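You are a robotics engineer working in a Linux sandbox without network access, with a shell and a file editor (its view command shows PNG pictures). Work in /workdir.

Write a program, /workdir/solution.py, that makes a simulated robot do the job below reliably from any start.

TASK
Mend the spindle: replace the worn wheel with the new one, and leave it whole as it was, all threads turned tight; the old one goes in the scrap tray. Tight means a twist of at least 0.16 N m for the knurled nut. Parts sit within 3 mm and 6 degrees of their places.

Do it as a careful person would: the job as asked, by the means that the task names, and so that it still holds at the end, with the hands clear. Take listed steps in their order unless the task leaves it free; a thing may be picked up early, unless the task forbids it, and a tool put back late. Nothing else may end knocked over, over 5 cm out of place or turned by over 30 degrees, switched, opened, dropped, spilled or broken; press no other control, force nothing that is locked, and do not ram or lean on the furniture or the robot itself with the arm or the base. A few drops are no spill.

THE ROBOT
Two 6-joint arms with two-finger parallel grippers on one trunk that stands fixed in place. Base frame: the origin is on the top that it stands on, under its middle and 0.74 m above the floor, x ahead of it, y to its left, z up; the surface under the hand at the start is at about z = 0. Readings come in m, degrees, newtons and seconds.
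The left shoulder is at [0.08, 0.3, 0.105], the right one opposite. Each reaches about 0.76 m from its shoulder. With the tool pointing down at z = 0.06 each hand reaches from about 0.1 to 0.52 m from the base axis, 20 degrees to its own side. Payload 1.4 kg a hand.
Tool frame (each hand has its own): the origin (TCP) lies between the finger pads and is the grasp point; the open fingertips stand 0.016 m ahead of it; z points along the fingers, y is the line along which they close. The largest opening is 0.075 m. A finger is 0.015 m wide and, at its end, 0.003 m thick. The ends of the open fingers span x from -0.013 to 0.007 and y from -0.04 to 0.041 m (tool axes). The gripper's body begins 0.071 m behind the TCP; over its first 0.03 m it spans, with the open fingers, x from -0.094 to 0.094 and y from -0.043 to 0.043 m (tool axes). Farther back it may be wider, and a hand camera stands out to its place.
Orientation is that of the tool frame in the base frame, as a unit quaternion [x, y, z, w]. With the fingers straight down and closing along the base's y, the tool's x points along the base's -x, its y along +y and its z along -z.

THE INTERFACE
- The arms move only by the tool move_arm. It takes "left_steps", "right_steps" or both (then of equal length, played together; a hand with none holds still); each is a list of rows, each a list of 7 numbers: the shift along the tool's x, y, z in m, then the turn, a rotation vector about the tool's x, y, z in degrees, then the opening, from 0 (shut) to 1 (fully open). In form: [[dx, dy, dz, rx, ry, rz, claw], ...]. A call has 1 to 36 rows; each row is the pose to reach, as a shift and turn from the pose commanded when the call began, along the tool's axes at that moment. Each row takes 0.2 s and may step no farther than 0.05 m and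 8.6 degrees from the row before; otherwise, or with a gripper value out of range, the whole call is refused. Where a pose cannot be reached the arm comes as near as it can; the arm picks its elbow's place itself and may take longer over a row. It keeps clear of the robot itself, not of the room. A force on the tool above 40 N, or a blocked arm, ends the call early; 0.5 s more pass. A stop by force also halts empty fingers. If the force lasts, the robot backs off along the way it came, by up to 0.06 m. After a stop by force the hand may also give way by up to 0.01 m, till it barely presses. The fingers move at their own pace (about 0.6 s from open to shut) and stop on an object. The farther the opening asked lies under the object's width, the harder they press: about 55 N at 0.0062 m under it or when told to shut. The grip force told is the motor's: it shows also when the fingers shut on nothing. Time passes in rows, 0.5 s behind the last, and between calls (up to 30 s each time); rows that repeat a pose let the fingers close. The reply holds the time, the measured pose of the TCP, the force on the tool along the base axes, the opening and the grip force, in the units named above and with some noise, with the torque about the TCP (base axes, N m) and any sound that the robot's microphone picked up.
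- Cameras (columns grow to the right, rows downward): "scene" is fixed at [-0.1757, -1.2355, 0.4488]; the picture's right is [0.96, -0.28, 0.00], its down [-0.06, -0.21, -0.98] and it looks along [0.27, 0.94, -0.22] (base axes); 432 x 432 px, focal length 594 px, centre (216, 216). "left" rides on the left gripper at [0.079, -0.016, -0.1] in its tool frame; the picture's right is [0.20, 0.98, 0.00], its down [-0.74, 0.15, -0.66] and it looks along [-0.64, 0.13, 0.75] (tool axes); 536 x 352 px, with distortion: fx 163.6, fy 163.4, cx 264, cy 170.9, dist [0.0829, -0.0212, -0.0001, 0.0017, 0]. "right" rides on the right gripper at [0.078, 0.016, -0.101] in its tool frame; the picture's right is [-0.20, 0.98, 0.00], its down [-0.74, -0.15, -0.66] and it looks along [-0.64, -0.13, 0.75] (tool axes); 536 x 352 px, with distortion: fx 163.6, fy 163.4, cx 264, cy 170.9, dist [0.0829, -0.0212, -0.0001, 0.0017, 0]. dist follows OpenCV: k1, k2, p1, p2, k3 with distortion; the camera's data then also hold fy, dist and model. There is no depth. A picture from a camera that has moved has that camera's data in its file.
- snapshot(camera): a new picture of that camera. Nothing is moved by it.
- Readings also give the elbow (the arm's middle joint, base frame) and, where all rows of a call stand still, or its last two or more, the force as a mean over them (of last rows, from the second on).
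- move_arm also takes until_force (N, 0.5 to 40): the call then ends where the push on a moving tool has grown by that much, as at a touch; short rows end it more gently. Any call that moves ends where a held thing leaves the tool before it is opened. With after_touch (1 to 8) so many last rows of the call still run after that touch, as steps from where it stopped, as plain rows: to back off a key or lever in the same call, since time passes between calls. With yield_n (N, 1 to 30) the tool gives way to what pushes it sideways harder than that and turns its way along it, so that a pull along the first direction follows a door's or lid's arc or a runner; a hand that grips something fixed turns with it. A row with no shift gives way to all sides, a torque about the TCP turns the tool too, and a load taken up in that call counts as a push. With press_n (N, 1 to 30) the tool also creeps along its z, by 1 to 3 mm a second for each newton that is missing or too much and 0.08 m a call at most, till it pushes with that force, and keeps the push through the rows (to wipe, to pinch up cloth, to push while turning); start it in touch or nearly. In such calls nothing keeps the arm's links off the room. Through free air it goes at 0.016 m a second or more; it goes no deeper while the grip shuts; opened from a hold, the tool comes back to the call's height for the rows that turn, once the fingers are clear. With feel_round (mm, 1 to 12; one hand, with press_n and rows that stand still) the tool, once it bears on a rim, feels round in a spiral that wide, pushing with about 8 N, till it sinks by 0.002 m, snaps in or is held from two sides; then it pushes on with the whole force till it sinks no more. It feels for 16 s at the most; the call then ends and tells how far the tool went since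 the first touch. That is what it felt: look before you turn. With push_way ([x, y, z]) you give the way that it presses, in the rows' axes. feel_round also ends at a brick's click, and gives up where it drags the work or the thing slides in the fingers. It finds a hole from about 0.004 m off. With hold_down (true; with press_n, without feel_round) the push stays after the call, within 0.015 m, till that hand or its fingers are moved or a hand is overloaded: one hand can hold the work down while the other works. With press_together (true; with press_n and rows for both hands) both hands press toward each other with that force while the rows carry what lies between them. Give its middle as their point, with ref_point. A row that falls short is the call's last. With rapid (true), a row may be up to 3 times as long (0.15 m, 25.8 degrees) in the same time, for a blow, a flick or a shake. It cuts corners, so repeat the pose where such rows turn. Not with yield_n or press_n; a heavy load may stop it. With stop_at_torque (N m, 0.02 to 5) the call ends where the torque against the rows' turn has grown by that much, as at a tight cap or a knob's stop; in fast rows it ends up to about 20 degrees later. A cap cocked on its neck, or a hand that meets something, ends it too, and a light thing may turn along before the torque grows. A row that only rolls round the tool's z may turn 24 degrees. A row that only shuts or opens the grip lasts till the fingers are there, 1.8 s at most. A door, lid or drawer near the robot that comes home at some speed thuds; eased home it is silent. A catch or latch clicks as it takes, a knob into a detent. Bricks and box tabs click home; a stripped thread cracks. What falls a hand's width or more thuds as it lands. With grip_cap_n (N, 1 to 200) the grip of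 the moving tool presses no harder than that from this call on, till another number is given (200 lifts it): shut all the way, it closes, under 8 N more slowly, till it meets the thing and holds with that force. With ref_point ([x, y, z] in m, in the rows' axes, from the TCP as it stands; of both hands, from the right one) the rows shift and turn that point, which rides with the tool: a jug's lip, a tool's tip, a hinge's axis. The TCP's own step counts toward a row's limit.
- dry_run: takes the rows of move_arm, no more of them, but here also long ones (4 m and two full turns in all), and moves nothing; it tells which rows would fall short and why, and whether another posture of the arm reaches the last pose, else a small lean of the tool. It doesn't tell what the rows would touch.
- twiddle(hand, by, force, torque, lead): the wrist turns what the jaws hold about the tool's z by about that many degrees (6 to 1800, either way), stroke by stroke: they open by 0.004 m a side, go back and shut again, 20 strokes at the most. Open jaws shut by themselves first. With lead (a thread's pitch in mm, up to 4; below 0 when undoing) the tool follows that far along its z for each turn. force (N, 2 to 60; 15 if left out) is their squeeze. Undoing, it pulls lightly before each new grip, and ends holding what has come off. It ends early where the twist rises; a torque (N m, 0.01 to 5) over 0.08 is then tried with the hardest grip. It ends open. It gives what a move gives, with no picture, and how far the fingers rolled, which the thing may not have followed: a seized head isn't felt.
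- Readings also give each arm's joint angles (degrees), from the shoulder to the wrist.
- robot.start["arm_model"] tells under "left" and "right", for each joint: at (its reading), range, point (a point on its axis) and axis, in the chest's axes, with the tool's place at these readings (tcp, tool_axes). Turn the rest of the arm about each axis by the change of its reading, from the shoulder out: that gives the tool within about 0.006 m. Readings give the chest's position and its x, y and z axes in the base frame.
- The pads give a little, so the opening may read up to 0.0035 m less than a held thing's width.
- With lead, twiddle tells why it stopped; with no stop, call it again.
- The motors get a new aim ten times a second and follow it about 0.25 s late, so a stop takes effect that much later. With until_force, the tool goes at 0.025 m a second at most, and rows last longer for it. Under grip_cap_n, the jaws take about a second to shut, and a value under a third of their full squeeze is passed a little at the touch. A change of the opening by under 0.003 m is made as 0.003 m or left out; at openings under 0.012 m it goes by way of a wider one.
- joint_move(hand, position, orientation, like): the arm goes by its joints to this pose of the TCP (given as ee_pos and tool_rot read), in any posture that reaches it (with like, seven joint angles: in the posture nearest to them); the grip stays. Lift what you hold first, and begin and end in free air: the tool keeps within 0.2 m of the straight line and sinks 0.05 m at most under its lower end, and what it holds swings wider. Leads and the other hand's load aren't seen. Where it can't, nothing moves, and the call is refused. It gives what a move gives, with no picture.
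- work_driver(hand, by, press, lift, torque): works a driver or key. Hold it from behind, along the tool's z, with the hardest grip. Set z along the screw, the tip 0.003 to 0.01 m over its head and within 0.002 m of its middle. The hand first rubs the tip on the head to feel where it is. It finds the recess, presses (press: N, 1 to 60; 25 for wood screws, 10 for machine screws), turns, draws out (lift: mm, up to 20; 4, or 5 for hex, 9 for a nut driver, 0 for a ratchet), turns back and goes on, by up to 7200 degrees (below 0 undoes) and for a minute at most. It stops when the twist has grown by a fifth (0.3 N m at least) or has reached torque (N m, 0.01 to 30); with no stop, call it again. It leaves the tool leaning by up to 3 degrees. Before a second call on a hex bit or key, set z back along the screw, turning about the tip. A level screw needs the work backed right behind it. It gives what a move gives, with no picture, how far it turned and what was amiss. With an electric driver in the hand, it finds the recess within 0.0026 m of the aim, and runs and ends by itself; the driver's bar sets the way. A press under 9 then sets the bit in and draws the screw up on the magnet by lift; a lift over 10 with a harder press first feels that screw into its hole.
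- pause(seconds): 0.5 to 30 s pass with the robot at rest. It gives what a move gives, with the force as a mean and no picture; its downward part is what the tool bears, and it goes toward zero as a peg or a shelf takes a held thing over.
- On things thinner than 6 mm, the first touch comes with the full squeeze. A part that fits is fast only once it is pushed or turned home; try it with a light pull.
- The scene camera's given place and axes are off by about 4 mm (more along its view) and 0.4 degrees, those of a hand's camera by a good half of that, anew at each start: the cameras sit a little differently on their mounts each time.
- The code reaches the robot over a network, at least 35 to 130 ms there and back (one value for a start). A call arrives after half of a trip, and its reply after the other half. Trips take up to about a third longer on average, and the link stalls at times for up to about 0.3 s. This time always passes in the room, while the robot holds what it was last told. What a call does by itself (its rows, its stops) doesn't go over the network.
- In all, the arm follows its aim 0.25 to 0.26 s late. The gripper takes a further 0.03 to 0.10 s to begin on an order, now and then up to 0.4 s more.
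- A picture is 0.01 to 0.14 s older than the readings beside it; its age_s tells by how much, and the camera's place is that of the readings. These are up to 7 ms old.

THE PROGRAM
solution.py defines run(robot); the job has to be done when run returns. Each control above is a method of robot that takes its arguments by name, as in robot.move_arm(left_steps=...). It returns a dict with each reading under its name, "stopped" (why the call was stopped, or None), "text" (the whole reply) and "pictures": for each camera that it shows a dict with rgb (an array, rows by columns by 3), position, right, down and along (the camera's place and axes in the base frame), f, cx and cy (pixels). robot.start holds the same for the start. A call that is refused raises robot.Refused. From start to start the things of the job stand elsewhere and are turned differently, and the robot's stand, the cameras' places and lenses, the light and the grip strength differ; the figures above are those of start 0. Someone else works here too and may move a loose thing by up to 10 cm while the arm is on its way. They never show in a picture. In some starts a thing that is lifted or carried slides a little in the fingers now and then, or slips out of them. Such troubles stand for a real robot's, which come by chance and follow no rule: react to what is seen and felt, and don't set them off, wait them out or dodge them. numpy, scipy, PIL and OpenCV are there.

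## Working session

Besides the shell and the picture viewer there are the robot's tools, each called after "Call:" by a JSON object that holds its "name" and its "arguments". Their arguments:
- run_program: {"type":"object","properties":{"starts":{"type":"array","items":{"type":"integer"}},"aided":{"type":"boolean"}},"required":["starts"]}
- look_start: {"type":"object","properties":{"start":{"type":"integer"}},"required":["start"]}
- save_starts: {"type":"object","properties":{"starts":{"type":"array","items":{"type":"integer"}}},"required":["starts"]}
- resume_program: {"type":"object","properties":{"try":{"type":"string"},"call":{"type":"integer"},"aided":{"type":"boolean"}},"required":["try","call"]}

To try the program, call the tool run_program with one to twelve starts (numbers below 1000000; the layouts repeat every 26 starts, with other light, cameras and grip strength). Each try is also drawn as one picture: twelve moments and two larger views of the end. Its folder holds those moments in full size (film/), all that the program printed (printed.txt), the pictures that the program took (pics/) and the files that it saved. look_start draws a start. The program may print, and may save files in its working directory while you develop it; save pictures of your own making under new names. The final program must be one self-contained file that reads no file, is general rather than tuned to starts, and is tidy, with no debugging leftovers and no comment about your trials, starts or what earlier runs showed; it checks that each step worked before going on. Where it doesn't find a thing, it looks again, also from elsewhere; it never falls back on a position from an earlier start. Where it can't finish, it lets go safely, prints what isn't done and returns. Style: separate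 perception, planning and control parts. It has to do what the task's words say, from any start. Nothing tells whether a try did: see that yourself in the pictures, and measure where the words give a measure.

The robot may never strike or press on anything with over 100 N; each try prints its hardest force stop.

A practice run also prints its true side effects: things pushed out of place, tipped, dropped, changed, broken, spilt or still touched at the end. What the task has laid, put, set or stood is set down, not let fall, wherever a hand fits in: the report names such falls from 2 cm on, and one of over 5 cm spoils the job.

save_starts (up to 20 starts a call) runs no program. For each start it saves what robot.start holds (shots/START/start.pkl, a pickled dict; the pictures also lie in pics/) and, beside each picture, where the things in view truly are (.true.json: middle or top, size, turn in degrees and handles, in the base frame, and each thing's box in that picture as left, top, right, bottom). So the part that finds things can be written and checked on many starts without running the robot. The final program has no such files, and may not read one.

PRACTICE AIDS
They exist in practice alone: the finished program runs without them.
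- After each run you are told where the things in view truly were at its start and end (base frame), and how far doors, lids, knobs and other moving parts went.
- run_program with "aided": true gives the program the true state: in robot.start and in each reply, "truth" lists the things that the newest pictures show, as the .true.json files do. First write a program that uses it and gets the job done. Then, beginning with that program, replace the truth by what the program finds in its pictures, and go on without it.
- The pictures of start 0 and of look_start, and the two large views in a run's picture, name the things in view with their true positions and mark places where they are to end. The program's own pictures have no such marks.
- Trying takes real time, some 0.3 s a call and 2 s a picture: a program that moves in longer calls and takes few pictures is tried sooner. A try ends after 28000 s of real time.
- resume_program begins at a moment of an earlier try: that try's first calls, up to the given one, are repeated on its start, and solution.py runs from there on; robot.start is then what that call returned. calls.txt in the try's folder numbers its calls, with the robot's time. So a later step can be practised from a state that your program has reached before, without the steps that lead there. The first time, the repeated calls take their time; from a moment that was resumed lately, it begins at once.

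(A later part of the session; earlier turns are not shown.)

```bash
cd /workdir && cat src/p5_plan.py
```

```text
# ======================================================================================
# Planning
# ======================================================================================

TOOL_DOWN = np.diag([-1.0, 1.0, -1.0])
WORK_RADIUS = 0.48
YAWS = np.arange(-180, 180, 10.0)
SPARE_TILTS = (8, 0, -10, -20, -30, 35, 42)
TURNING_TILTS = (-32, 38)
RIGHTING_TILTS = (60, 45, -30, 75, -42, 30)
SHOVING_TILTS = (-32, -15, 0, 18, 38)
# The height of a part's foot when it is clear of the shaft, and how far over a part or the tray the hand waits.
CLEAR = SHAFT_TOP + 0.014
HOVER = 0.04
TRAY_HOVER = 0.055
# Postures that a way may pass: the reach from the arm's base, the height and the tilt of the tool.
STOPOVERS = ((0.2, 0.13, 10), (0.16, 0.2, 14), (0.2, 0.21, 20), (0.3, 0.08, 18), (0.3, 0.16, 20), (0.28, 0.23, 25),
             (0.17, 0.27, 31), (0.22, 0.29, 35), (0.33, 0.31, 42))


def tool_axes(yaw, tilt):
    """The fingers point down and lean by `tilt` toward the heading `yaw`; the camera is behind them."""
    return turn(yaw * EZ) @ turn(-tilt * EY) @ TOOL_DOWN


def grasp_on(part, yaw, tilt):
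    """The tool's pose in a part's frame."""
    axes = tool_axes(yaw, tilt)
    return pose(part.pad * EZ - axes @ PAD, axes)


class Arm:
    """Kinematics of one arm. Its joints: heading, shoulder, elbow, wrist pitch, wrist yaw, roll."""

    SHOULDER_OUT, UPPER, FORE, WRIST = 0.02, 0.264, np.array([0.245, 0.0, 0.06]), 0.074
    TOOL = pose((0.166, 0, -0.044), turn(90 * EY))

    def __init__(self, model, chest):
        self.base = np.add(chest, [*model["point"][0][:2], model["point"][1][2]])
        ranges = np.delete(np.array(model["range"], float), 2, axis=0)
        ranges[0] = np.abs(ranges[0]).min() * np.array([-1, 1])
        ranges[4] -= 90
        self.low, self.high = ranges.T

    def heading_to(self, point):
        return heading(point - self.base)

    def distance_to(self, point):
        return np.linalg.norm((point - self.base)[..., :2], axis=-1)

    def joints(self, tool):
        """The joint angles for a tool pose, or None if the arm is too short."""
        wrist = tool @ inverse(self.TOOL)
        azimuth = self.heading_to(wrist[:3, 3])
        pitch, yaw, roll = Rotation.from_matrix(turn(-azimuth * EZ) @ wrist[:3, :3]).as_euler("YZX", degrees=True)
        out = self.distance_to(wrist[:3, 3]) - self.SHOULDER_OUT - self.WRIST * np.cos(np.radians(pitch))
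        up = wrist[2, 3] - self.base[2] + self.WRIST * np.sin(np.radians(pitch))
        span, fore = np.hypot(out, up), np.linalg.norm(self.FORE)
        if not 0.05 < span < self.UPPER + fore:
            return None
        at_shoulder = np.arccos((self.UPPER ** 2 + span ** 2 - fore ** 2) / (2 * self.UPPER * span))
        at_elbow = np.arccos((self.UPPER ** 2 + fore ** 2 - span ** 2) / (2 * self.UPPER * fore))
        shoulder = np.degrees(np.arctan2(out, up) - at_shoulder)
        elbow = np.degrees(np.pi - at_elbow + np.arctan2(self.FORE[2], self.FORE[0]))
        return np.array([azimuth, shoulder, elbow, pitch + 90 - shoulder - elbow, yaw, roll])

    def slack(self, joints):
        """How far the nearest joint is from its limit, or the elbow from being stretched."""
        return min(np.min(joints - self.low), np.min(self.high - joints), (joints[2] - 22) / 4)

    def chain(self, joints):
        """For rows of joint angles: the tool poses, and balls that cover the links from the wrist back."""
        def about(axis, angles):
            return turn(np.outer(angles, axis))

        q = np.atleast_2d(joints).T
        upper = about(EZ, q[0]) @ about(EY, q[1])
        fore = upper @ about(EY, q[2] - 90)
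        link = fore @ about(EY, q[3])
        shoulder = self.base + self.SHOULDER_OUT * radial(q[0])
        elbow = shoulder + self.UPPER * upper[..., 2]
        knuckle = elbow + fore @ self.FORE
        wrist = np.tile(np.eye(4), (len(knuckle), 1, 1))
        wrist[:, :3, 3] = knuckle + self.WRIST * link[..., 0]
        wrist[:, :3, :3] = link @ about(EZ, q[4]) @ about(EX, q[5])
        centres = [wrist[:, :3, 3] + 0.05 * link[..., 2]]
        centres += [knuckle + s * (elbow - knuckle) for s in np.arange(5) / 5]
        centres += [elbow + s * (shoulder - elbow) for s in np.arange(7) / 6]
        balls = np.stack(centres, axis=1)
        return wrist @ self.TOOL, np.concatenate([balls, np.full((*balls.shape[:2], 1), 0.042)], axis=2)

    def tool(self, joints):
        return self.chain(joints)[0][0]

    def posture(self, azimuth, reach, height, tilt):
        return self.joints(pose((self.base + reach * radial(azimuth)) * [1, 1, 0] + height * EZ,
                                tool_axes(azimuth, tilt)))

    def balls(self, joints, on_tool):
        """For rows of joint angles: the balls that ride on the tool, and those of the links."""
        tools, links = self.chain(joints)
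        moved = np.tile(on_tool, (len(tools), 1, 1))
        moved[..., :3] = np.einsum("nij,kj->nki", tools[:, :3, :3], on_tool[:, :3]) + tools[:, None, :3, 3]
        return moved, links


def calibrate(arm, bearings):
    """Where the spindle stands in an arm's own terms, and how far its joints are from their readings.

    A bearing is a pair of joint readings and the tool's pose in the spindle's frame.
    """
    joints, tools = map(np.array, zip(*bearings))

    def misses(x):
        miss = arm.chain(joints + [0, *x[4:]])[0] - standing(x, x[3], x[2]) @ tools
        return np.concatenate([miss[:, :3, 3].ravel() / 0.002, miss[:, :3, :3].ravel() / 0.012,
                               x[4:] / [2, 2, 2, 3, 3], [x[2] / 0.005]])

    first = arm.tool(joints[0]) @ inverse(tools[0])
    x = least_squares(misses, [*first[:2, 3], 0, yaw_of(first), 0, 0, 0, 0, 0], loss="soft_l1", x_scale="jac").x
    return standing(x, x[3], x[2]), x[4:]


def outside(excess):
    """The signed distance from a box-like shape, given how far a point exceeds it along each axis."""
    return np.linalg.norm(np.maximum(excess, 0), axis=-1) + np.minimum(excess.max(-1), 0)


def from_post(points, foot, radius, top):
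    across = np.linalg.norm(points[..., :2] - foot[:2], axis=-1)
    return outside(np.stack([across - radius, points[..., 2] - top], axis=-1))


def from_solid(points, solid):
    if isinstance(solid, Box):
        return outside(np.abs(points - solid.centre) - solid.half)
    return np.maximum(from_post(points, solid.centre, solid.radius, solid.high), -points[..., 2])


def from_balls(points, balls):
    return np.min(np.linalg.norm(points[..., None, :] - balls[..., None, :, :3], axis=-1) - balls[..., None, :, 3], -1)


def from_trunk(points):
    """The trunk is a round foot with a mast that leans back."""
    mast = unit(np.array([-0.3, 0.0, 1.0]))
    off_mast = np.linalg.norm(np.cross(points - 0.06 * EZ, mast), axis=-1) - 0.03
    return np.minimum(from_post(points, np.zeros(2), 0.052, 0.08), off_mast)


def from_arm_foot(points, base):
    """An arm stands on a post and a flat plate."""
    plate = outside(np.abs(points - base * [1, 1, 0]) - [0.038, 0.105, 0.045])
    return np.minimum(from_post(points, base, 0.042, 0.12), plate)


class Bench:
    """What is known of the things on the table.

    By name, `stack` holds the parts on the spindle with their heights, `loose` the other things with their places,
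    and `lost` the points near which things have to be looked for again. `setbacks` counts those of the present step.
    """

    def __init__(self):
        self.arms = []
        self.spindle = None
        self.leaflets = []
        self.bare = np.zeros(TABLE.shape[:2], bool)
        self.stack = {part.name: (part, part.seat) for part in STACK}
        self.loose = {}
        self.lost = {}
        self.setbacks = 0
        self.random = np.random.default_rng(0)

    def variation(self):
        """A random part for a plan's score, so that a plan which keeps failing gives way to others."""
        return self.random.uniform(-1, 1) * np.clip(0.1 * (self.setbacks - 2), 0, 0.3)

    def place_of(self, thing):
        if thing.name in self.stack:
            return raised(self.spindle, self.stack[thing.name][1])
        return self.loose.get(thing.name, (thing, None))[1]

    def as_it_lies(self, thing):
        return {**self.stack, **self.loose}.get(thing.name, (thing, None))[0]

    def forget(self, thing):
        for entries in (self.stack, self.loose, self.lost):
            entries.pop(thing.name, None)

    def without(self, thing):
        twin = copy(self)
        twin.stack, twin.loose, twin.lost = dict(self.stack), dict(self.loose), dict(self.lost)
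        twin.forget(thing)
        return twin

    def enter(self, thing, place):
        self.forget(thing)
        if is_round(thing) and not is_tipped(place):
            place = standing(apply(place, thing.pad * EZ), yaw_of(place), place[2, 3])
        self.loose[thing.name] = (thing, place)

    def enter_on_spindle(self, part, height):
        self.forget(part)
        self.stack[part.name] = (part, height)

    def from_shaft(self, place):
        return np.linalg.norm((place - self.spindle)[:2, 3])

    def things(self, skip):
        """(solids, place) of all that may hide the thing `skip`."""
        return ([(spindle_solids(self.stack.values()), self.spindle)] + [(LEAFLET, place) for place in self.leaflets]
                + [(thing.solids, place) for thing, place in self.without(skip).without(TRAY).loose.values()])

    def distance(self, points, skip=()):
        """How far points are from the nearest thing, other than the table and the things named in `skip`."""
        gaps = [from_trunk(points)] + [from_arm_foot(points, arm.base) for arm in self.arms]
        planes = LEAFLET[0].planes
        gaps += [np.max(apply(inverse(place), points) @ planes[:, :3].T + planes[:, 3], -1) for place in self.leaflets]
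        things = [(thing.solids, place) for thing, place in self.loose.values() if thing.name not in skip]
        if self.spindle is not None:
            stack = [entry for name, entry in self.stack.items() if name not in skip]
            things.append((spindle_solids(stack), self.spindle))
        for solids, place in things:
            local = apply(inverse(place), points)
            gaps += [from_solid(local, solid) for solid in solids]
        return np.min(gaps, axis=0)


def shortest_route(nodes, is_free):
    """The shortest free chain of the given joint angles from the first to the second, or None."""
    cost = np.linalg.norm((nodes[:, None] - nodes) * [1, 1.5, 1.5, 0.7, 0.7, 0.4], axis=2) + 8
    free = set()
    for _ in range(500):
        length, onward = dijkstra(cost, indices=1, return_predecessors=True)
        if np.isinf(length[0]):
            break
        route = [0]
        while route[-1] != 1:
            route.append(onward[route[-1]])
        for a, b in zip(route, route[1:]):
            if (a, b) not in free and not is_free(joint_steps(nodes[a], nodes[b], 2.5)):
                cost[a, b] = cost[b, a] = np.inf
                break
            free.add((a, b))
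        else:
            return nodes[route]
    return None


def plan_route(hand, start, goal):
    """Joint angles between which the arm goes from the start to the goal, clear of everything; or None."""
    arm, on_tool = hand.arm, hand.tool_balls(loaded=True)
    ends = hand.clearance([start, goal], on_tool)
    stops = [arm.joints(raised(arm.tool(end), lift)) for end in (start, goal) for lift in (0.03, 0.06, 0.1, 0.15)]
    for middle in np.linspace(start, goal, 6):
        for reach, height, tilt in STOPOVERS:
            stops.append(arm.posture(middle[0], reach, height, tilt))
            stops.append(np.concatenate([stops[-1][:4], middle[4:]]))
    stops = np.unique(np.round(hand.limited([joints for joints in stops if joints is not None], 2.5)), axis=0)
    for margin in (0.025, 0.015, 0.007):
        def clear(path):
            eased = [gap - 0.002 + max(0.04 * margin, -0.1 * gap) * np.abs(path - end).max(1)
                     for gap, end in zip(ends, (start, goal))]
            return hand.clearance(path, on_tool) >= np.minimum(margin, np.minimum(*eased))

        route = shortest_route(np.vstack([start, goal, stops[clear(stops)]]), lambda path: clear(path).all())
        if route is not None:
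            note("  route", hand.side, len(route), margin, ends.round(3), goal.round())  #dbg
            return route
    return None


def nearest(hands, point):
    return sorted(hands, key=lambda hand: hand.arm.distance_to(point))


def joint_steps(a, b, step):
    return np.linspace(a, b, int(np.abs(b - a).max() / step) + 2)[1:]


def ease(hand, part, grasp, place, yaws, rise, spare=False):
    """For each yaw of a part at a place: how well the hand gets there from `rise` over it; -inf if it doesn't.

    The part itself is in the way only if it is tipped or to be spared.
    """
    scores = np.full(len(yaws), -np.inf)
    on_tool = hand.tool_balls(part.gap)
    skip = [] if spare or is_tipped(place) else [part.name]
    skip += [TRAY.name] if lies_in_tray(hand.bench, place) else []
    for k, yaw in enumerate(yaws):
        tool = turned_to(place, yaw) @ grasp
        path = [hand.arm.joints(raised(tool, lift)) for lift in (0, 0.02, max(0.03, rise / 2), rise)]
        slack = min(map(hand.slack, path))
        if slack > 2.5 and all(np.abs(path[0] - joints).max() > 8 for joints in hand.barred):
            gap = hand.clearance(path, on_tool, skip, floor=0.0 if part is GUARD else -0.03).min()
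            if gap > -0.003:
                scores[k] = np.interp(gap, [-0.003, 0.005, 0.02], [-1, 0.3, 1]) + min(slack, 8) / 20
                scores[k] -= abs(path[0][5]) / 200 + abs(hand.bench.variation())
    return scores


def rise_over(bench, part, place):
    """How far over a place a part has to be lifted before it travels."""
    if place[2, 3] > HOUSING_TOP - 0.01:
        return CLEAR - (HOUSING_TOP if is_tipped(place) else place[2, 3])
    if part is GUARD and is_tipped(place):
        return HOVER + 0.03
    return TRAY_HOVER if lies_in_tray(bench, place) else HOVER


def landings(hand, goal):
    """The places at the goal where the hand can put the part that it holds, as (score, place); best first."""
    bench, part, grasp, found = hand.bench, hand.part, inverse(hand.held), []
    tilt = -np.degrees(np.arcsin(hand.held[0, 2]))
    if goal == "spindle":
        places = [raised(bench.spindle, part.seat)] if min(part.tilts) - 7 < tilt < max(part.tilts) + 7 else []
    elif goal == "tray":
        places = [bench.place_of(TRAY) @ pose((x, 0, TRAY_FLOOR)) for x in (0, -0.025, 0.025)]
    elif goal == "rim":
        places = [] if min(TURNING_TILTS) + 7 < tilt < max(TURNING_TILTS) - 7 else parking_spots(hand, bench, part)
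        tipping = pose(axes=turn((tilt - (-37 if tilt > 0 else 47)) * EY))
        grasp = raised(tipping, half_height(part, tipping)) @ raised(grasp, -part.height / 2)
    else:
        places = parking_spots(hand, bench, part, shared=goal == "relay")
    for rank, place in enumerate(places):
        yaws = np.array([yaw_of(place)]) if part is GUARD and goal == "spindle" else YAWS
        scores = ease(hand, part, grasp, place, yaws, rise_over(bench, part, place))
        if part is GUARD:
            # Best it faces the arm as it does on the spindle.
            swing = hand.arm.heading_to(place[:3, 3]) - hand.arm.heading_to(bench.spindle[:3, 3])
            scores -= np.abs(wrap(yaws - yaw_of(bench.spindle) - swing)) / 100
        if np.isfinite(scores.max()):
            tool = turned_to(place, yaws[scores.argmax()]) @ grasp
            found.append((scores.max() - 0.1 * rank + bench.variation(), tool @ hand.held))
    return sorted(found, key=lambda landing: -landing[0])


def plan_landing(hand, start, goal):
    """The best place at the goal to which the held part can be carried from the joint angles `start`, or None."""
    for _, place in landings(hand, goal):
        over = hand.solve(raised(place, rise_over(hand.bench, hand.part, place)) @ inverse(hand.held))
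        if plan_route(hand, start, over) is not None:
            return place
    return None


def plan_grasp(hands, bench, part, goal):
    """The hand and the tool's pose with which a part is best taken in order to bring it to the goal, or None.

    A part that lies awkwardly is taken in whatever way will do, to be put down in a better place first.
    """
    place = bench.place_of(part)
    if is_tipped(place):
        tilts = RIGHTING_TILTS if lean(place) > 45 else part.tilts + SPARE_TILTS
        return best_grasp(hands, bench, part, "table", tilts, least=-9) if part is GUARD else None
    tilts = part.tilts if part.name in bench.stack else part.tilts + SPARE_TILTS
    return (best_grasp(hands, bench, part, goal, TURNING_TILTS if goal == "rim" else part.tilts, least=0.4)
            or best_grasp(hands, bench, part, "table", tilts, least=-9))


def best_grasp(hands, bench, part, goal, tilts, least):
    place, plans = bench.place_of(part), []
    rise = rise_over(bench, part, place)
    for hand in hands:
        for rank, tilt in enumerate(tilts):
            grasp = raised(grasp_on(part, 0, tilt), 0.003 if is_tipped(place) else 0)
            scores = ease(hand, part, grasp, place, YAWS, max(rise, HOVER))
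            scores[scores < least] = -np.inf
            if part is GUARD and goal == "spindle":
                scores += ease(hand, part, grasp, raised(bench.spindle, part.seat),
                               YAWS + yaw_of(bench.spindle) - yaw_of(place), CLEAR - part.seat)
            tool = turned_to(place, YAWS[scores.argmax()]) @ grasp
            score = scores.max() - 0.1 * min(rank, 3) - hand.arm.distance_to(bench.spindle[:3, 3])
            if goal != "table" and np.isfinite(score):
                score += max((there for there, _ in landings(hand.holding(part, tool, place), goal)), default=-np.inf)
            if np.isfinite(score):
                plans.append((score + bench.variation(), hand, tool))
    for _, hand, tool in sorted(plans, key=lambda plan: -plan[0]):
        lifted = hand.solve(raised(tool, rise))
        if (plan_route(hand, hand.joints, lifted) is not None
                and plan_landing(hand.holding(part, tool, place), lifted, goal) is not None):
            return hand, tool
    return None


def plan_shove(hands, bench, part):
    """The hand, the pose and the stroke with which the shut fingertips shove a part that lies awkwardly; or None.

    It goes into the open or, if it is tipped, along its axis onto a face. The fingers push from behind; where they
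    don't fit in there, they bear on its top.
    """
    place, plans = bench.place_of(part), []
    top, tipped, yaws = top_of(part, place), is_tipped(place), YAWS[::2]
    behind, under = (part.height / 2 + 0.022, 0.007) if tipped else (part.radius + 0.02, part.height / 2)
    for ahead in radial(heading(place[:3, 2]) + np.arange(0, 360, 180 if tipped else 30)):
        track = top - 0.005 * EZ + np.outer((0.02, 0.04, 0.06), ahead)
        room = bench.distance(track, [part.name]) - part.radius
        if room.min() < -0.004 or floor_at(bench, pose(track[-1])) != floor_at(bench, pose(top)):
            continue
        strokes = ((True, top - under * EZ - behind * ahead, behind + 0.024),
                   (False, top - 0.007 * EZ - (0 if tipped else 0.45 * part.radius) * ahead, 0.06))
        for hand, tilt, (pushing, start, length) in product(hands, SHOVING_TILTS, strokes):
            tip = pose(axes=tool_axes(0, tilt)) @ pose(-FINGERTIP)
            scores = np.min([ease(hand, part._replace(gap=SHUT), tip, pose(start + way * ahead), yaws, TRAY_HOVER,
                                  spare=pushing and way == 0) for way in (0, length / 2, length)], axis=0)
            if np.isfinite(scores.max()):
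                tool = standing(start, yaws[scores.argmax()], start[2]) @ tip
                plans.append((scores.max() + 50 * room.mean() + 2 * pushing, hand, tool, length * ahead))
    return max(plans, key=lambda plan: plan[0])[1:] if plans else None


def parking_spots(hand, bench, part, shared=False):
    """Places on the bare table with room round them, within easy reach and near the spindle; best first.

    A shared place is one where the other hand can take the part over.
    """
    room = distance_transform_edt(bench.bare) * CELL - part.radius
    gap = bench.distance(TABLE + 0.01 * EZ) - part.radius
    score = (np.minimum(room, 0.05) + np.interp(gap, (0, 0.07, 0.14), (0, 0.07, 0.095))
             - 0.5 * np.maximum(np.abs(hand.arm.distance_to(TABLE) - 0.315) - 0.065, 0)
             - (0.02 if part is GUARD else 0.08) * np.linalg.norm(TABLE - bench.spindle[:3, 3], axis=-1))
    if shared:
        score -= 2 * np.maximum(np.max([arm.distance_to(TABLE) for arm in bench.arms], axis=0) - 0.46, 0)
    score[(room < 0.012) | (gap < 0.025) | ~around(bench.spindle[:3, 3], WORK_RADIUS - 0.05)] = -np.inf
    spots = []
    while len(spots) < 8 and np.isfinite(score.max()):
        spots.append(standing(TABLE.reshape(-1, 3)[score.argmax()]))
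        score[around(spots[-1][:3, 3], 0.04)] = -np.inf
    return spots


def stroke_yaws(hand, bench):
    """The tool's yaws, in rising order, through which the hand can turn the nut in one stroke."""
    yaws = hand.arm.heading_to(bench.spindle[:3, 3]) + np.linspace(-60, 60, 17)
    free = np.isfinite(ease(hand, NUT, grasp_on(NUT, 0, NUT.tilts[0]), raised(bench.spindle, NUT.seat), yaws, 0.018))
    runs = np.split(np.flatnonzero(free), np.flatnonzero(np.diff(np.flatnonzero(free)) > 1) + 1)
    return yaws[max(runs, key=len)]


def lies_in_tray(bench, place):
    tray = bench.place_of(TRAY)
    return tray is not None and np.all(np.abs((inverse(tray) @ place)[:2, 3]) < TRAY.solids[0].half[:2])


def floor_at(bench, place):
    """The height of the surface on which a loose part at that place stands."""
    if np.all(np.abs((inverse(bench.spindle) @ place)[:2, 3]) < HOUSING[0].half[:2]):
        return HOUSING_TOP
    return TRAY_FLOOR if lies_in_tray(bench, place) else 0.0
```

```bash
cd /workdir && cat src/p6_hand.py src/p7_lookout.py
```

```text
# ======================================================================================
# Control
# ======================================================================================

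# The push at which a move that may meet something is ended, in N.
GENTLE = 20


class Trouble(Exception):
    """A step did not work out."""


class NoWay(Trouble):
    """The arm does not get where it should go."""


class Hand:
    """One arm with its gripper and camera.

    The arm's base and joints are not quite where the robot tells. `told` is the arm in the robot's terms, as are
    `read` and `aim`; `arm`, `now` and all targets are true, as far as the camera has shown.
    `gripped` is the part between the fingers. Once it moves with the hand it is also `part`, in the pose `held`.
    """

    def __init__(self, robot, side, bench):
        self.robot, self.side, self.bench = robot, side, bench
        self.told = Arm(robot.start["arm_model"][side], robot.start["chest position"])
        self.arm = copy(self.told)
        self.reply = robot.start
        self.aim = self.read
        self.offset = self.usual_offset = np.zeros(6)
        self.bearings, self.barred = [], []
        self.opening = FULL_OPENING
        self.mount = inverse(self.read) @ Picture(robot.start["pictures"][side]).given
        self.gripped = self.part = self.held = self.other = None

    @property
    def read(self):
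        return pose(self.reply[self.side + "_ee_pos"],
                    Rotation.from_quat(self.reply[self.side + "_tool_rot"]).as_matrix())

    @property
    def width(self):
        return self.reply[self.side + "_width"]

    @property
    def twist(self):
        """The torque on the tool about the upright, in N m."""
        return self.reply[self.side + "_wrist_torque"][2]

    @property
    def joints(self):
        return self.told.joints(self.read) + self.offset

    @property
    def now(self):
        return self.arm.tool(self.joints)

    @property
    def load(self):
        """The pose of the held part."""
        return self.now @ self.held

    @property
    def outward(self):
        return np.sign(self.arm.base[1])

    @property
    def at_rest(self):
        return self.arm.posture(45 * self.outward, 0.2, 0.23, 20)

    def holding(self, part, tool, place):
        """This hand as it would be after taking a part from its place with the tool in that pose."""
        twin = copy(self)
        twin.bench = self.bench.without(part)
        twin.part, twin.held = part, inverse(tool) @ (place if part is GUARD else turned_to(place, yaw_of(tool) + 180))
        return twin

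    def solve(self, tool):
        joints = self.arm.joints(tool)
        if joints is None:
            raise NoWay(f"a pose is out of the {self.side} arm's reach")
        return joints

    def look(self):
        picture = Picture(self.robot.snapshot(camera=self.side)["pictures"][self.side])
        return hand_view(picture, self.now, self.mount, self.width)

    def recalibrate(self):
        """Place the arm's base and joints so that they agree with all its bearings on the spindle."""
        frame, offsets = calibrate(self.told, self.bearings)
        change = self.bench.spindle @ inverse(frame)
        self.arm.base = apply(change, self.told.base)
        self.offset = self.usual_offset = np.array([yaw_of(change), *offsets])

    def anchor(self, seen):
        """Take over where the camera sees the spindle now; this holds until the arm travels."""
        readings, tool = self.told.joints(self.read), inverse(self.mount @ seen)
        self.bearings.append((readings, tool))
        self.recalibrate()
        self.offset = self.solve(self.bench.spindle @ tool) - readings

    def slack(self, joints):
        return -99.0 if joints is None else self.arm.slack(joints - self.offset)

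    def limited(self, joints, slack):
        """Rows of joint angles, kept that far inside the joints' ranges."""
        return np.clip(joints, self.arm.low + self.offset + slack, self.arm.high + self.offset - slack)

    def tool_balls(self, opening=None, loaded=False):
        if not loaded or self.part is None:
            return gripper_balls(opening or max(self.opening, self.width), self.mount[:3, 3])
        balls, load = self.tool_balls(self.part.width), part_balls(self.part)
        return np.vstack([balls, np.column_stack([apply(self.held, load[:, :3]), load[:, 3]])])

    def clearance(self, joints, on_tool, skip=(), floor=0.0):
        """For rows of joint angles: the smallest gap between this arm and anything else, the other arm resting."""
        tool, links = self.arm.balls(joints, on_tool)
        other = np.concatenate(self.other.arm.balls(self.other.at_rest, self.other.tool_balls()), axis=1)[0]
        balls = np.concatenate([tool, links[:, :9]], axis=1)
        points = balls[..., :3]
        gaps = np.min([self.bench.distance(points, skip), from_balls(points, other) - 0.02, points[..., 2] - floor], 0)
        # The arm's own shape is well known, so a gap to it counts fourfold.
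        own = 4 * (from_balls(tool[..., :3], links[:, 5:]) - tool[..., 3] - 0.012)
        return np.minimum((gaps - balls[..., 3]).min(1), own.min(1))

    def send(self, aims, **options):
        """Move through poses in the robot's terms. False if it stopped short."""
        for first in range(0, len(aims), 36):
            ways = [inverse(self.aim) @ aim for aim in aims[first:first + 36]]
            rows = [[*way[:3, 3].tolist(), *turn_of(way).tolist(), float(self.opening / FULL_OPENING)] for way in ways]
            self.reply = self.robot.move_arm(**{self.side + "_steps": rows}, **options)
            self.aim = aims[first:first + 36][-1]
            distance, angle = apart(self.aim, self.read)
            if self.reply["stopped"] or "out of reach" in self.reply["text"] or distance > 0.03 or angle > 8:
                note("STOP", self.side, self.reply["stopped"], round(distance, 4), round(angle, 1))  #dbg
                self.stay_here()
                return False
        return True

    def stay_here(self):
        """After a stop the commanded pose, from which all rows count, is not known exactly; command it anew."""
        self.aim = self.read
        with suppress(self.robot.Refused):
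            self.reply = self.robot.joint_move(
                hand=self.side, position=self.reply[self.side + "_ee_pos"],
                orientation=self.reply[self.side + "_tool_rot"], like=self.reply[self.side + "_joint angles"])
            note("  resync", apart(self.aim, self.read), self.width)  #dbg

    def follow(self, path, rest=0, **options):
        """Move through true joint angles, then stand for `rest` rows. False if it stopped short."""
        aims = [self.aim]
        for aim in self.told.chain(self.limited(path, 0.7) - self.offset)[0]:
            aims += between(aims[-1], aim, 0.048, 8.4)
        arrived = self.send(aims[1:] + aims[-1:] * rest, **options)
        if self.gripped is not None and self.width < 0.6 * self.gripped.width:
            name, self.gripped, self.part = self.gripped.name, None, None
            self.bench.lost[name] = self.now[:3, 3]
            raise Trouble(f"the {name} slipped out of the fingers")
        return arrived

    def move(self, target, speed=0.06, rest=1, **options):
        """Move straight to a pose."""
        return self.follow([self.solve(step) for step in between(self.now, target, speed * 0.2, 6)], rest, **options)

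    def creep(self, target):
        """Make a short move, aiming beyond the pose by as much as the joints' friction holds back."""
        point = PAD if self.part is None else self.held[:3, 3]
        lag = apply(self.aim, point) - apply(self.read, point)
        self.move(pose(0.75 * np.clip(lag, -0.003, 0.003)) @ target, 0.02)

    def settle(self, target, tolerance=0.0008):
        for _ in range(3):
            if apart(target, self.now)[0] > tolerance:
                self.creep(target)

    def travel(self, target):
        """Go to a pose or to joint angles by a way that keeps clear of everything."""
        self.offset = self.usual_offset
        goal = self.solve(target) if np.ndim(target) == 2 else target
        for _ in range(3):
            if np.abs(goal - self.joints).max() < 1.5:
                return
            route = plan_route(self, self.joints, goal)
            if route is None:
                raise NoWay(f"the {self.side} arm finds no free way")
            if self.follow(self.paced(np.concatenate([joint_steps(a, b, 0.5) for a, b in zip(route, route[1:])])), 1):
                return
        raise NoWay(f"the {self.side} arm was stopped on its way")

    def paced(self, path):
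        """Thin a dense path out to one entry a row, easing in and out."""
        tools = self.arm.chain(path)[0]
        turns = Rotation.from_matrix(tools[:, :3, :3])
        steps = np.maximum(np.linalg.norm(np.diff(tools[:, :3, 3], axis=0), axis=1) / 0.03,
                           np.degrees((turns[:-1].inv() * turns[1:]).magnitude()) / 7)
        rows = np.concatenate([[0], np.cumsum(steps)])
        speeds = np.array([0.3, 0.7] + [1] * max(0, int(np.ceil(rows[-1])) - 2) + [0.7, 0.3])
        return path[np.minimum(np.searchsorted(rows, np.cumsum(speeds) / speeds.sum() * rows[-1]), len(path) - 1)]

    def rest(self):
        self.travel(self.at_rest)

    def set_opening(self, opening, **options):
        self.opening, self.gripped = opening, None
        self.send([self.aim], **options)

    def grip(self, part, force=200):
        """Shut the fingers on a part; open them again if they are not on it."""
        self.set_opening(0.0, grip_cap_n=force)
        if not -0.004 < self.width - part.width < 0.002:
            note("grip width", self.width)  #dbg
            self.set_opening(max(part.gap, min(self.width + 0.006, FULL_OPENING)))
            self.bench.lost[part.name] = self.now[:3, 3]
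            raise Trouble(f"the fingers missed the {part.name}")
        self.gripped = part

    def touch_down(self, target):
        """Lower the tool, from just over the pose `target`, until it or the held part bears on something."""
        self.move(raised(target, 0.008))
        for height in np.arange(0.004, -0.02, -0.003):
            if not self.follow([self.solve(raised(target, height))]):
                break
            if self.read[2, 3] - self.aim[2, 3] > 0.0045:
                note("  down", round(height, 3), fmt(self.load if self.part else self.now), self.reply[self.side + "_wrist_force"])  #dbg
                self.follow([self.solve(raised(target, height + 0.003))])
                return
        raise Trouble(f"the {self.side} hand felt nothing under it")

    def drag(self, start, way, **options):
        """Go down to a pose, or bear lightly on what lies over it, and move sideways by `way`."""
        self.move(raised(start, 0.024))
        self.settle(raised(start, 0.024))
        self.move(start, 0.02)
        self.follow([self.solve(step) for step in between(start, pose(way) @ start, 0.003, 6)], 1, **options)

    def let_go(self, part):
        self.part = None
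        self.set_opening(part.gap)


class Lookout:
    """Takes the pictures and keeps the bench up to date with them."""

    # Postures for looking round: the heading toward the other arm, the reach, the height and the tilt.
    POSTS = ((-45, 0.2, 0.23, 20), (0, 0.2, 0.23, 20), (30, 0.17, 0.205, 14), (75, 0.18, 0.24, 22),
             (55, 0.2, 0.3, 36))
    MORE_POSTS = ((-85, 0.18, 0.24, 22), (-25, 0.17, 0.205, 14), (60, 0.17, 0.205, 14), (110, 0.18, 0.24, 22))

    def __init__(self, robot, hands, bench):
        self.robot, self.hands, self.bench = robot, hands, bench
        # The pictures of the first look round, each with the joint readings.
        self.shots = {hand: [] for hand in hands}

    def tour(self, hand, posts):
        """Bring the hand to each of the postures that it can get to."""
        hand.other.rest()
        if hand.part is None:
            hand.opening = FULL_OPENING
        for azimuth, *posture in posts:
            joints = hand.arm.posture(-azimuth * hand.outward, *posture)
            if hand.slack(joints) > -4:
                with suppress(NoWay):
                    hand.travel(joints)
                    yield hand

    def look_round(self):
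        """Take pictures all round, and calibrate the cameras on them, until they show the spindle."""
        for hand in self.hands:
            hand.move(pose(hand.now[:3, 3] * [1, 1, 0] + [-0.02, 0, 0.22], tool_axes(hand.joints[0], 25)), 0.15)
        for posts in (self.POSTS, self.MORE_POSTS):
            for hand, shots in self.shots.items():
                shots += [(hand.look().picture, hand.told.joints(hand.read)) for _ in self.tour(hand, posts)]
                hand.mount = find_mount([picture for picture, _ in shots], hand.mount)
            self.bench.spindle = find_spindle(self.first_views(*self.hands))
            if self.bench.spindle is not None:
                return
        raise Trouble("the spindle was not found")

    def first_views(self, *hands):
        return [hand_view(picture, hand.arm.tool(readings + hand.offset), hand.mount, FULL_OPENING)
                for hand in hands for picture, readings in self.shots[hand]]

    def calibrate_arms(self):
        """Place the spindle and the arms so that they agree with the first pictures."""
        for hand, shots in self.shots.items():
            tools = [find_bearing(view, hand.mount, self.bench.spindle) for view in self.first_views(hand)]
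            hand.bearings = [(readings, tool) for (_, readings), tool in zip(shots, tools) if tool is not None]
        hands = [hand for hand in self.hands if hand.bearings]
        if not hands:
            raise Trouble("the spindle could not be made out")
        middle = np.mean([calibrate(hand.told, hand.bearings)[0] for hand in hands], axis=0)
        self.bench.spindle = standing(middle[:3, 3], yaw_of(middle))
        for hand in hands:
            hand.recalibrate()
            note("  arm", hand.side, len(hand.bearings), hand.arm.base, hand.offset.round(1))  #dbg

    def survey(self):
        """Find the things of the job, and calibrate the cameras and the arms on the way."""
        self.look_round()
        for _ in range(2):
            self.calibrate_arms()
        bench, views = self.bench, self.first_views(*self.hands)
        bench.leaflets = find_leaflets(views, bench.spindle)
        bench.bare = np.any([bare_table(view) for view in views], axis=0)
        note("spindle", fmt(bench.spindle), tru("guard"), "leaflets", [fmt(l) for l in bench.leaflets], tru("leaflet"))  #dbg
        views.append(self.scene_view())
        for thing in (TRAY, NEW_WHEEL):
            if not self.find(thing, views):
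                self.seek(thing)
            # The table under a loose thing is free as soon as that is elsewhere.
            bench.bare |= around(bench.place_of(thing)[:3, 3], 1.6 * thing.mark.radius)

    def scene_view(self):
        picture = Picture(self.robot.snapshot(camera="scene")["pictures"]["scene"])
        return View(picture, picture.given)

    def find(self, thing, views, region=None, known=()):
        """Enter where the views show a loose thing, given the sightings `known`. False if they don't show it."""
        def sightings(method, things):
            return [sighting for view, face, (floor, cells) in product(views, things, floors)
                    for sighting in method(view, face, cells, floor)
                    if abs(floor - floor_at(bench, sighting.place)) < 0.015]

        bench = self.bench
        region = around(bench.spindle[:3, 3], WORK_RADIUS) if region is None else region
        floors = ((0.0, region), (HOUSING_TOP, region & around(bench.spindle[:3, 3], 0.09)))
        views = [view.behind(bench.things(thing)) for view in views]
        found = [*known, *sightings(search, faces(thing))]
        if thing is not TRAY and all(sighting.support < CERTAIN for sighting in found):
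            found += sightings(search_fallen, [thing])
        if found:
            bench.enter(*likeliest(found, thing)[:2])
        note("  find", thing.name, [(fmt(s.place), round(s.support, 2), s.count, "UD" * (s.thing[-1] is True)) for s in sorted(found, key=likelihood)[::-1][:2]], tru(thing.name))  #dbg
        return bool(found)

    def seek(self, thing):
        """Look for a thing: on the spindle if a hand is there, near where it was lost, and then all round."""
        bench = self.bench
        point = bench.lost.get(thing.name, bench.spindle[:3, 3])
        hands = nearest(self.hands, point)
        for hand in hands:
            if thing is not TRAY and bench.from_shaft(hand.now) < 0.05:
                with suppress(Trouble):
                    self.height_on_spindle(hand, thing)
                    return
        rounds = [(hand, self.posts_near(hand, point)) for hand in hands if hand.arm.distance_to(point) < 0.5]
        for hand, posts in rounds + [(hand, sorted(self.POSTS + self.MORE_POSTS)) for hand in hands]:
            for _ in self.tour(hand, posts):
                if self.find(thing, [self.look(hand)], around(point, 0.25) | around(bench.spindle[:3, 3], WORK_RADIUS)):
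                    return
        if not self.find(thing, [self.scene_view()]):
            raise Trouble(f"the {thing.name} was not found")

    @staticmethod
    def posts_near(hand, point):
        azimuth = -hand.outward * hand.arm.heading_to(point)
        reaches = np.clip(hand.arm.distance_to(point) - np.array([0.05, 0.12, 0.12]), 0.16, 0.35)
        return [(azimuth + aside, reach, 0.195, np.interp(reach, (0.16, 0.35), (13, 27)))
                for aside, reach in zip((0, -20, 20), reaches)]

    def miss(self, thing, view):
        """A loose thing is not where it was. One that isn't round needs a look of its own, even if it shows."""
        bench = self.bench
        if not self.find(thing, [view], around(bench.place_of(thing)[:3, 3], 0.16)) or not is_round(thing):
            bench.lost[thing.name] = bench.place_of(thing)[:3, 3]

    def look(self, hand):
        """Take a picture; note how the held part sits, and which loose things have been moved."""
        view = hand.look()
        if hand.part is not None:
            held = find_in_hand(view, hand.part, hand.mount, hand.held)
            if held is not None:
                if apart(held, hand.held)[0] > 0.0025 or apart(held, hand.held)[1] > 3: note("SLID", fmt(hand.held), "->", fmt(held))  #dbg
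                hand.held = held
            view = view.behind([(hand.part.solids, hand.load)])
        for thing, place in list(self.bench.loose.values()):
            if is_gone(view.behind(self.bench.things(thing)), thing, place):
                self.miss(thing, view)
        return view

    def look_at_spindle(self, hand, without=None):
        """Take a picture and correct the hand's pose by where the spindle shows."""
        stack = [(part, height) for part, height in self.bench.stack.values() if part is not without]
        for _ in range(2):
            view = self.look(hand)
            hidden = view.behind([(without.solids, self.bench.place_of(without))] if without else [])
            seen = find_spindle_again(hidden, self.bench.spindle, stack, hand.now)
            if seen is not None:
                was = hand.now  #dbg
                hand.anchor(seen)
                note("  fix", ((hand.now - was)[:3, 3] * 1e3).round(1), turn_of(hand.now @ inverse(was)).round(1), *(("load", fmt(inverse(self.bench.spindle) @ hand.load), "held", fmt(hand.held), tru(hand.part.name)) if hand.part else ()))  #dbg
                return View(view.picture, hand.now @ hand.mount, view.screens)
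        raise Trouble("the spindle could not be made out")

    def look_at(self, hand, thing):
        """The place of a loose thing that should be near the hand."""
        bench, place = self.bench, self.bench.place_of(thing)
        view = self.look(hand)
        guess = standing(place[:3, 3], yaw_of(place), floor_at(bench, place) if thing is not TRAY else 0.0)
        if thing is GUARD and (lean(place) > 3 or place[2, 3] > 0.02):
            sightings = [sight_fallen(view.behind(bench.things(thing)), thing, place, guess[2, 3])]
        else:
            sightings = [sight(view.behind(bench.things(thing)), face, guess, 0.006) for face in faces(thing)]
        best = likeliest(sightings, thing)
        note("  look at", thing.name, fmt(best.place), [(round(s.support, 2), s.count) for s in sightings], tru(thing.name))  #dbg
        as_expected = apart(best.place, guess)[0] < max(0.006, 0.22 * thing.mark.radius)
        if convincing(best, FAIR if thing is GUARD else CERTAIN) and is_tipped(best.place) == is_tipped(place):
            bench.enter(best.thing, best.place)
        elif thing is not GUARD and convincing(best, WEAK if as_expected else FAIR):
            self.find(thing, [view], around(place[:3, 3], 0.05), [best])
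        else:
            self.miss(thing, view)
        if thing.name in bench.lost or bench.as_it_lies(thing) is not thing:
            raise Trouble(f"the {thing.name} does not lie as it did")
        return bench.place_of(thing)

    def height_on_spindle(self, hand, part):
        """How high the foot of a part that should be on the spindle is."""
        bench = self.bench
        if part.name not in bench.stack:
            bench.enter_on_spindle(part, part.seat)
        with suppress(Trouble):
            view = self.look_at_spindle(hand, without=part)
            for heights in ([bench.stack[part.name][1]], np.arange(part.seat, part.entry + 0.005, 0.005)):
                place = find_on_spindle(view, part, bench.spindle, heights)
                if place is not None:
                    bench.enter_on_spindle(part, max(place[2, 3], part.seat))
                    return bench.stack[part.name][1]
        bench.forget(part)
        bench.lost[part.name] = bench.spindle[:3, 3]
        raise Trouble(f"the {part.name} is not on the spindle")
```

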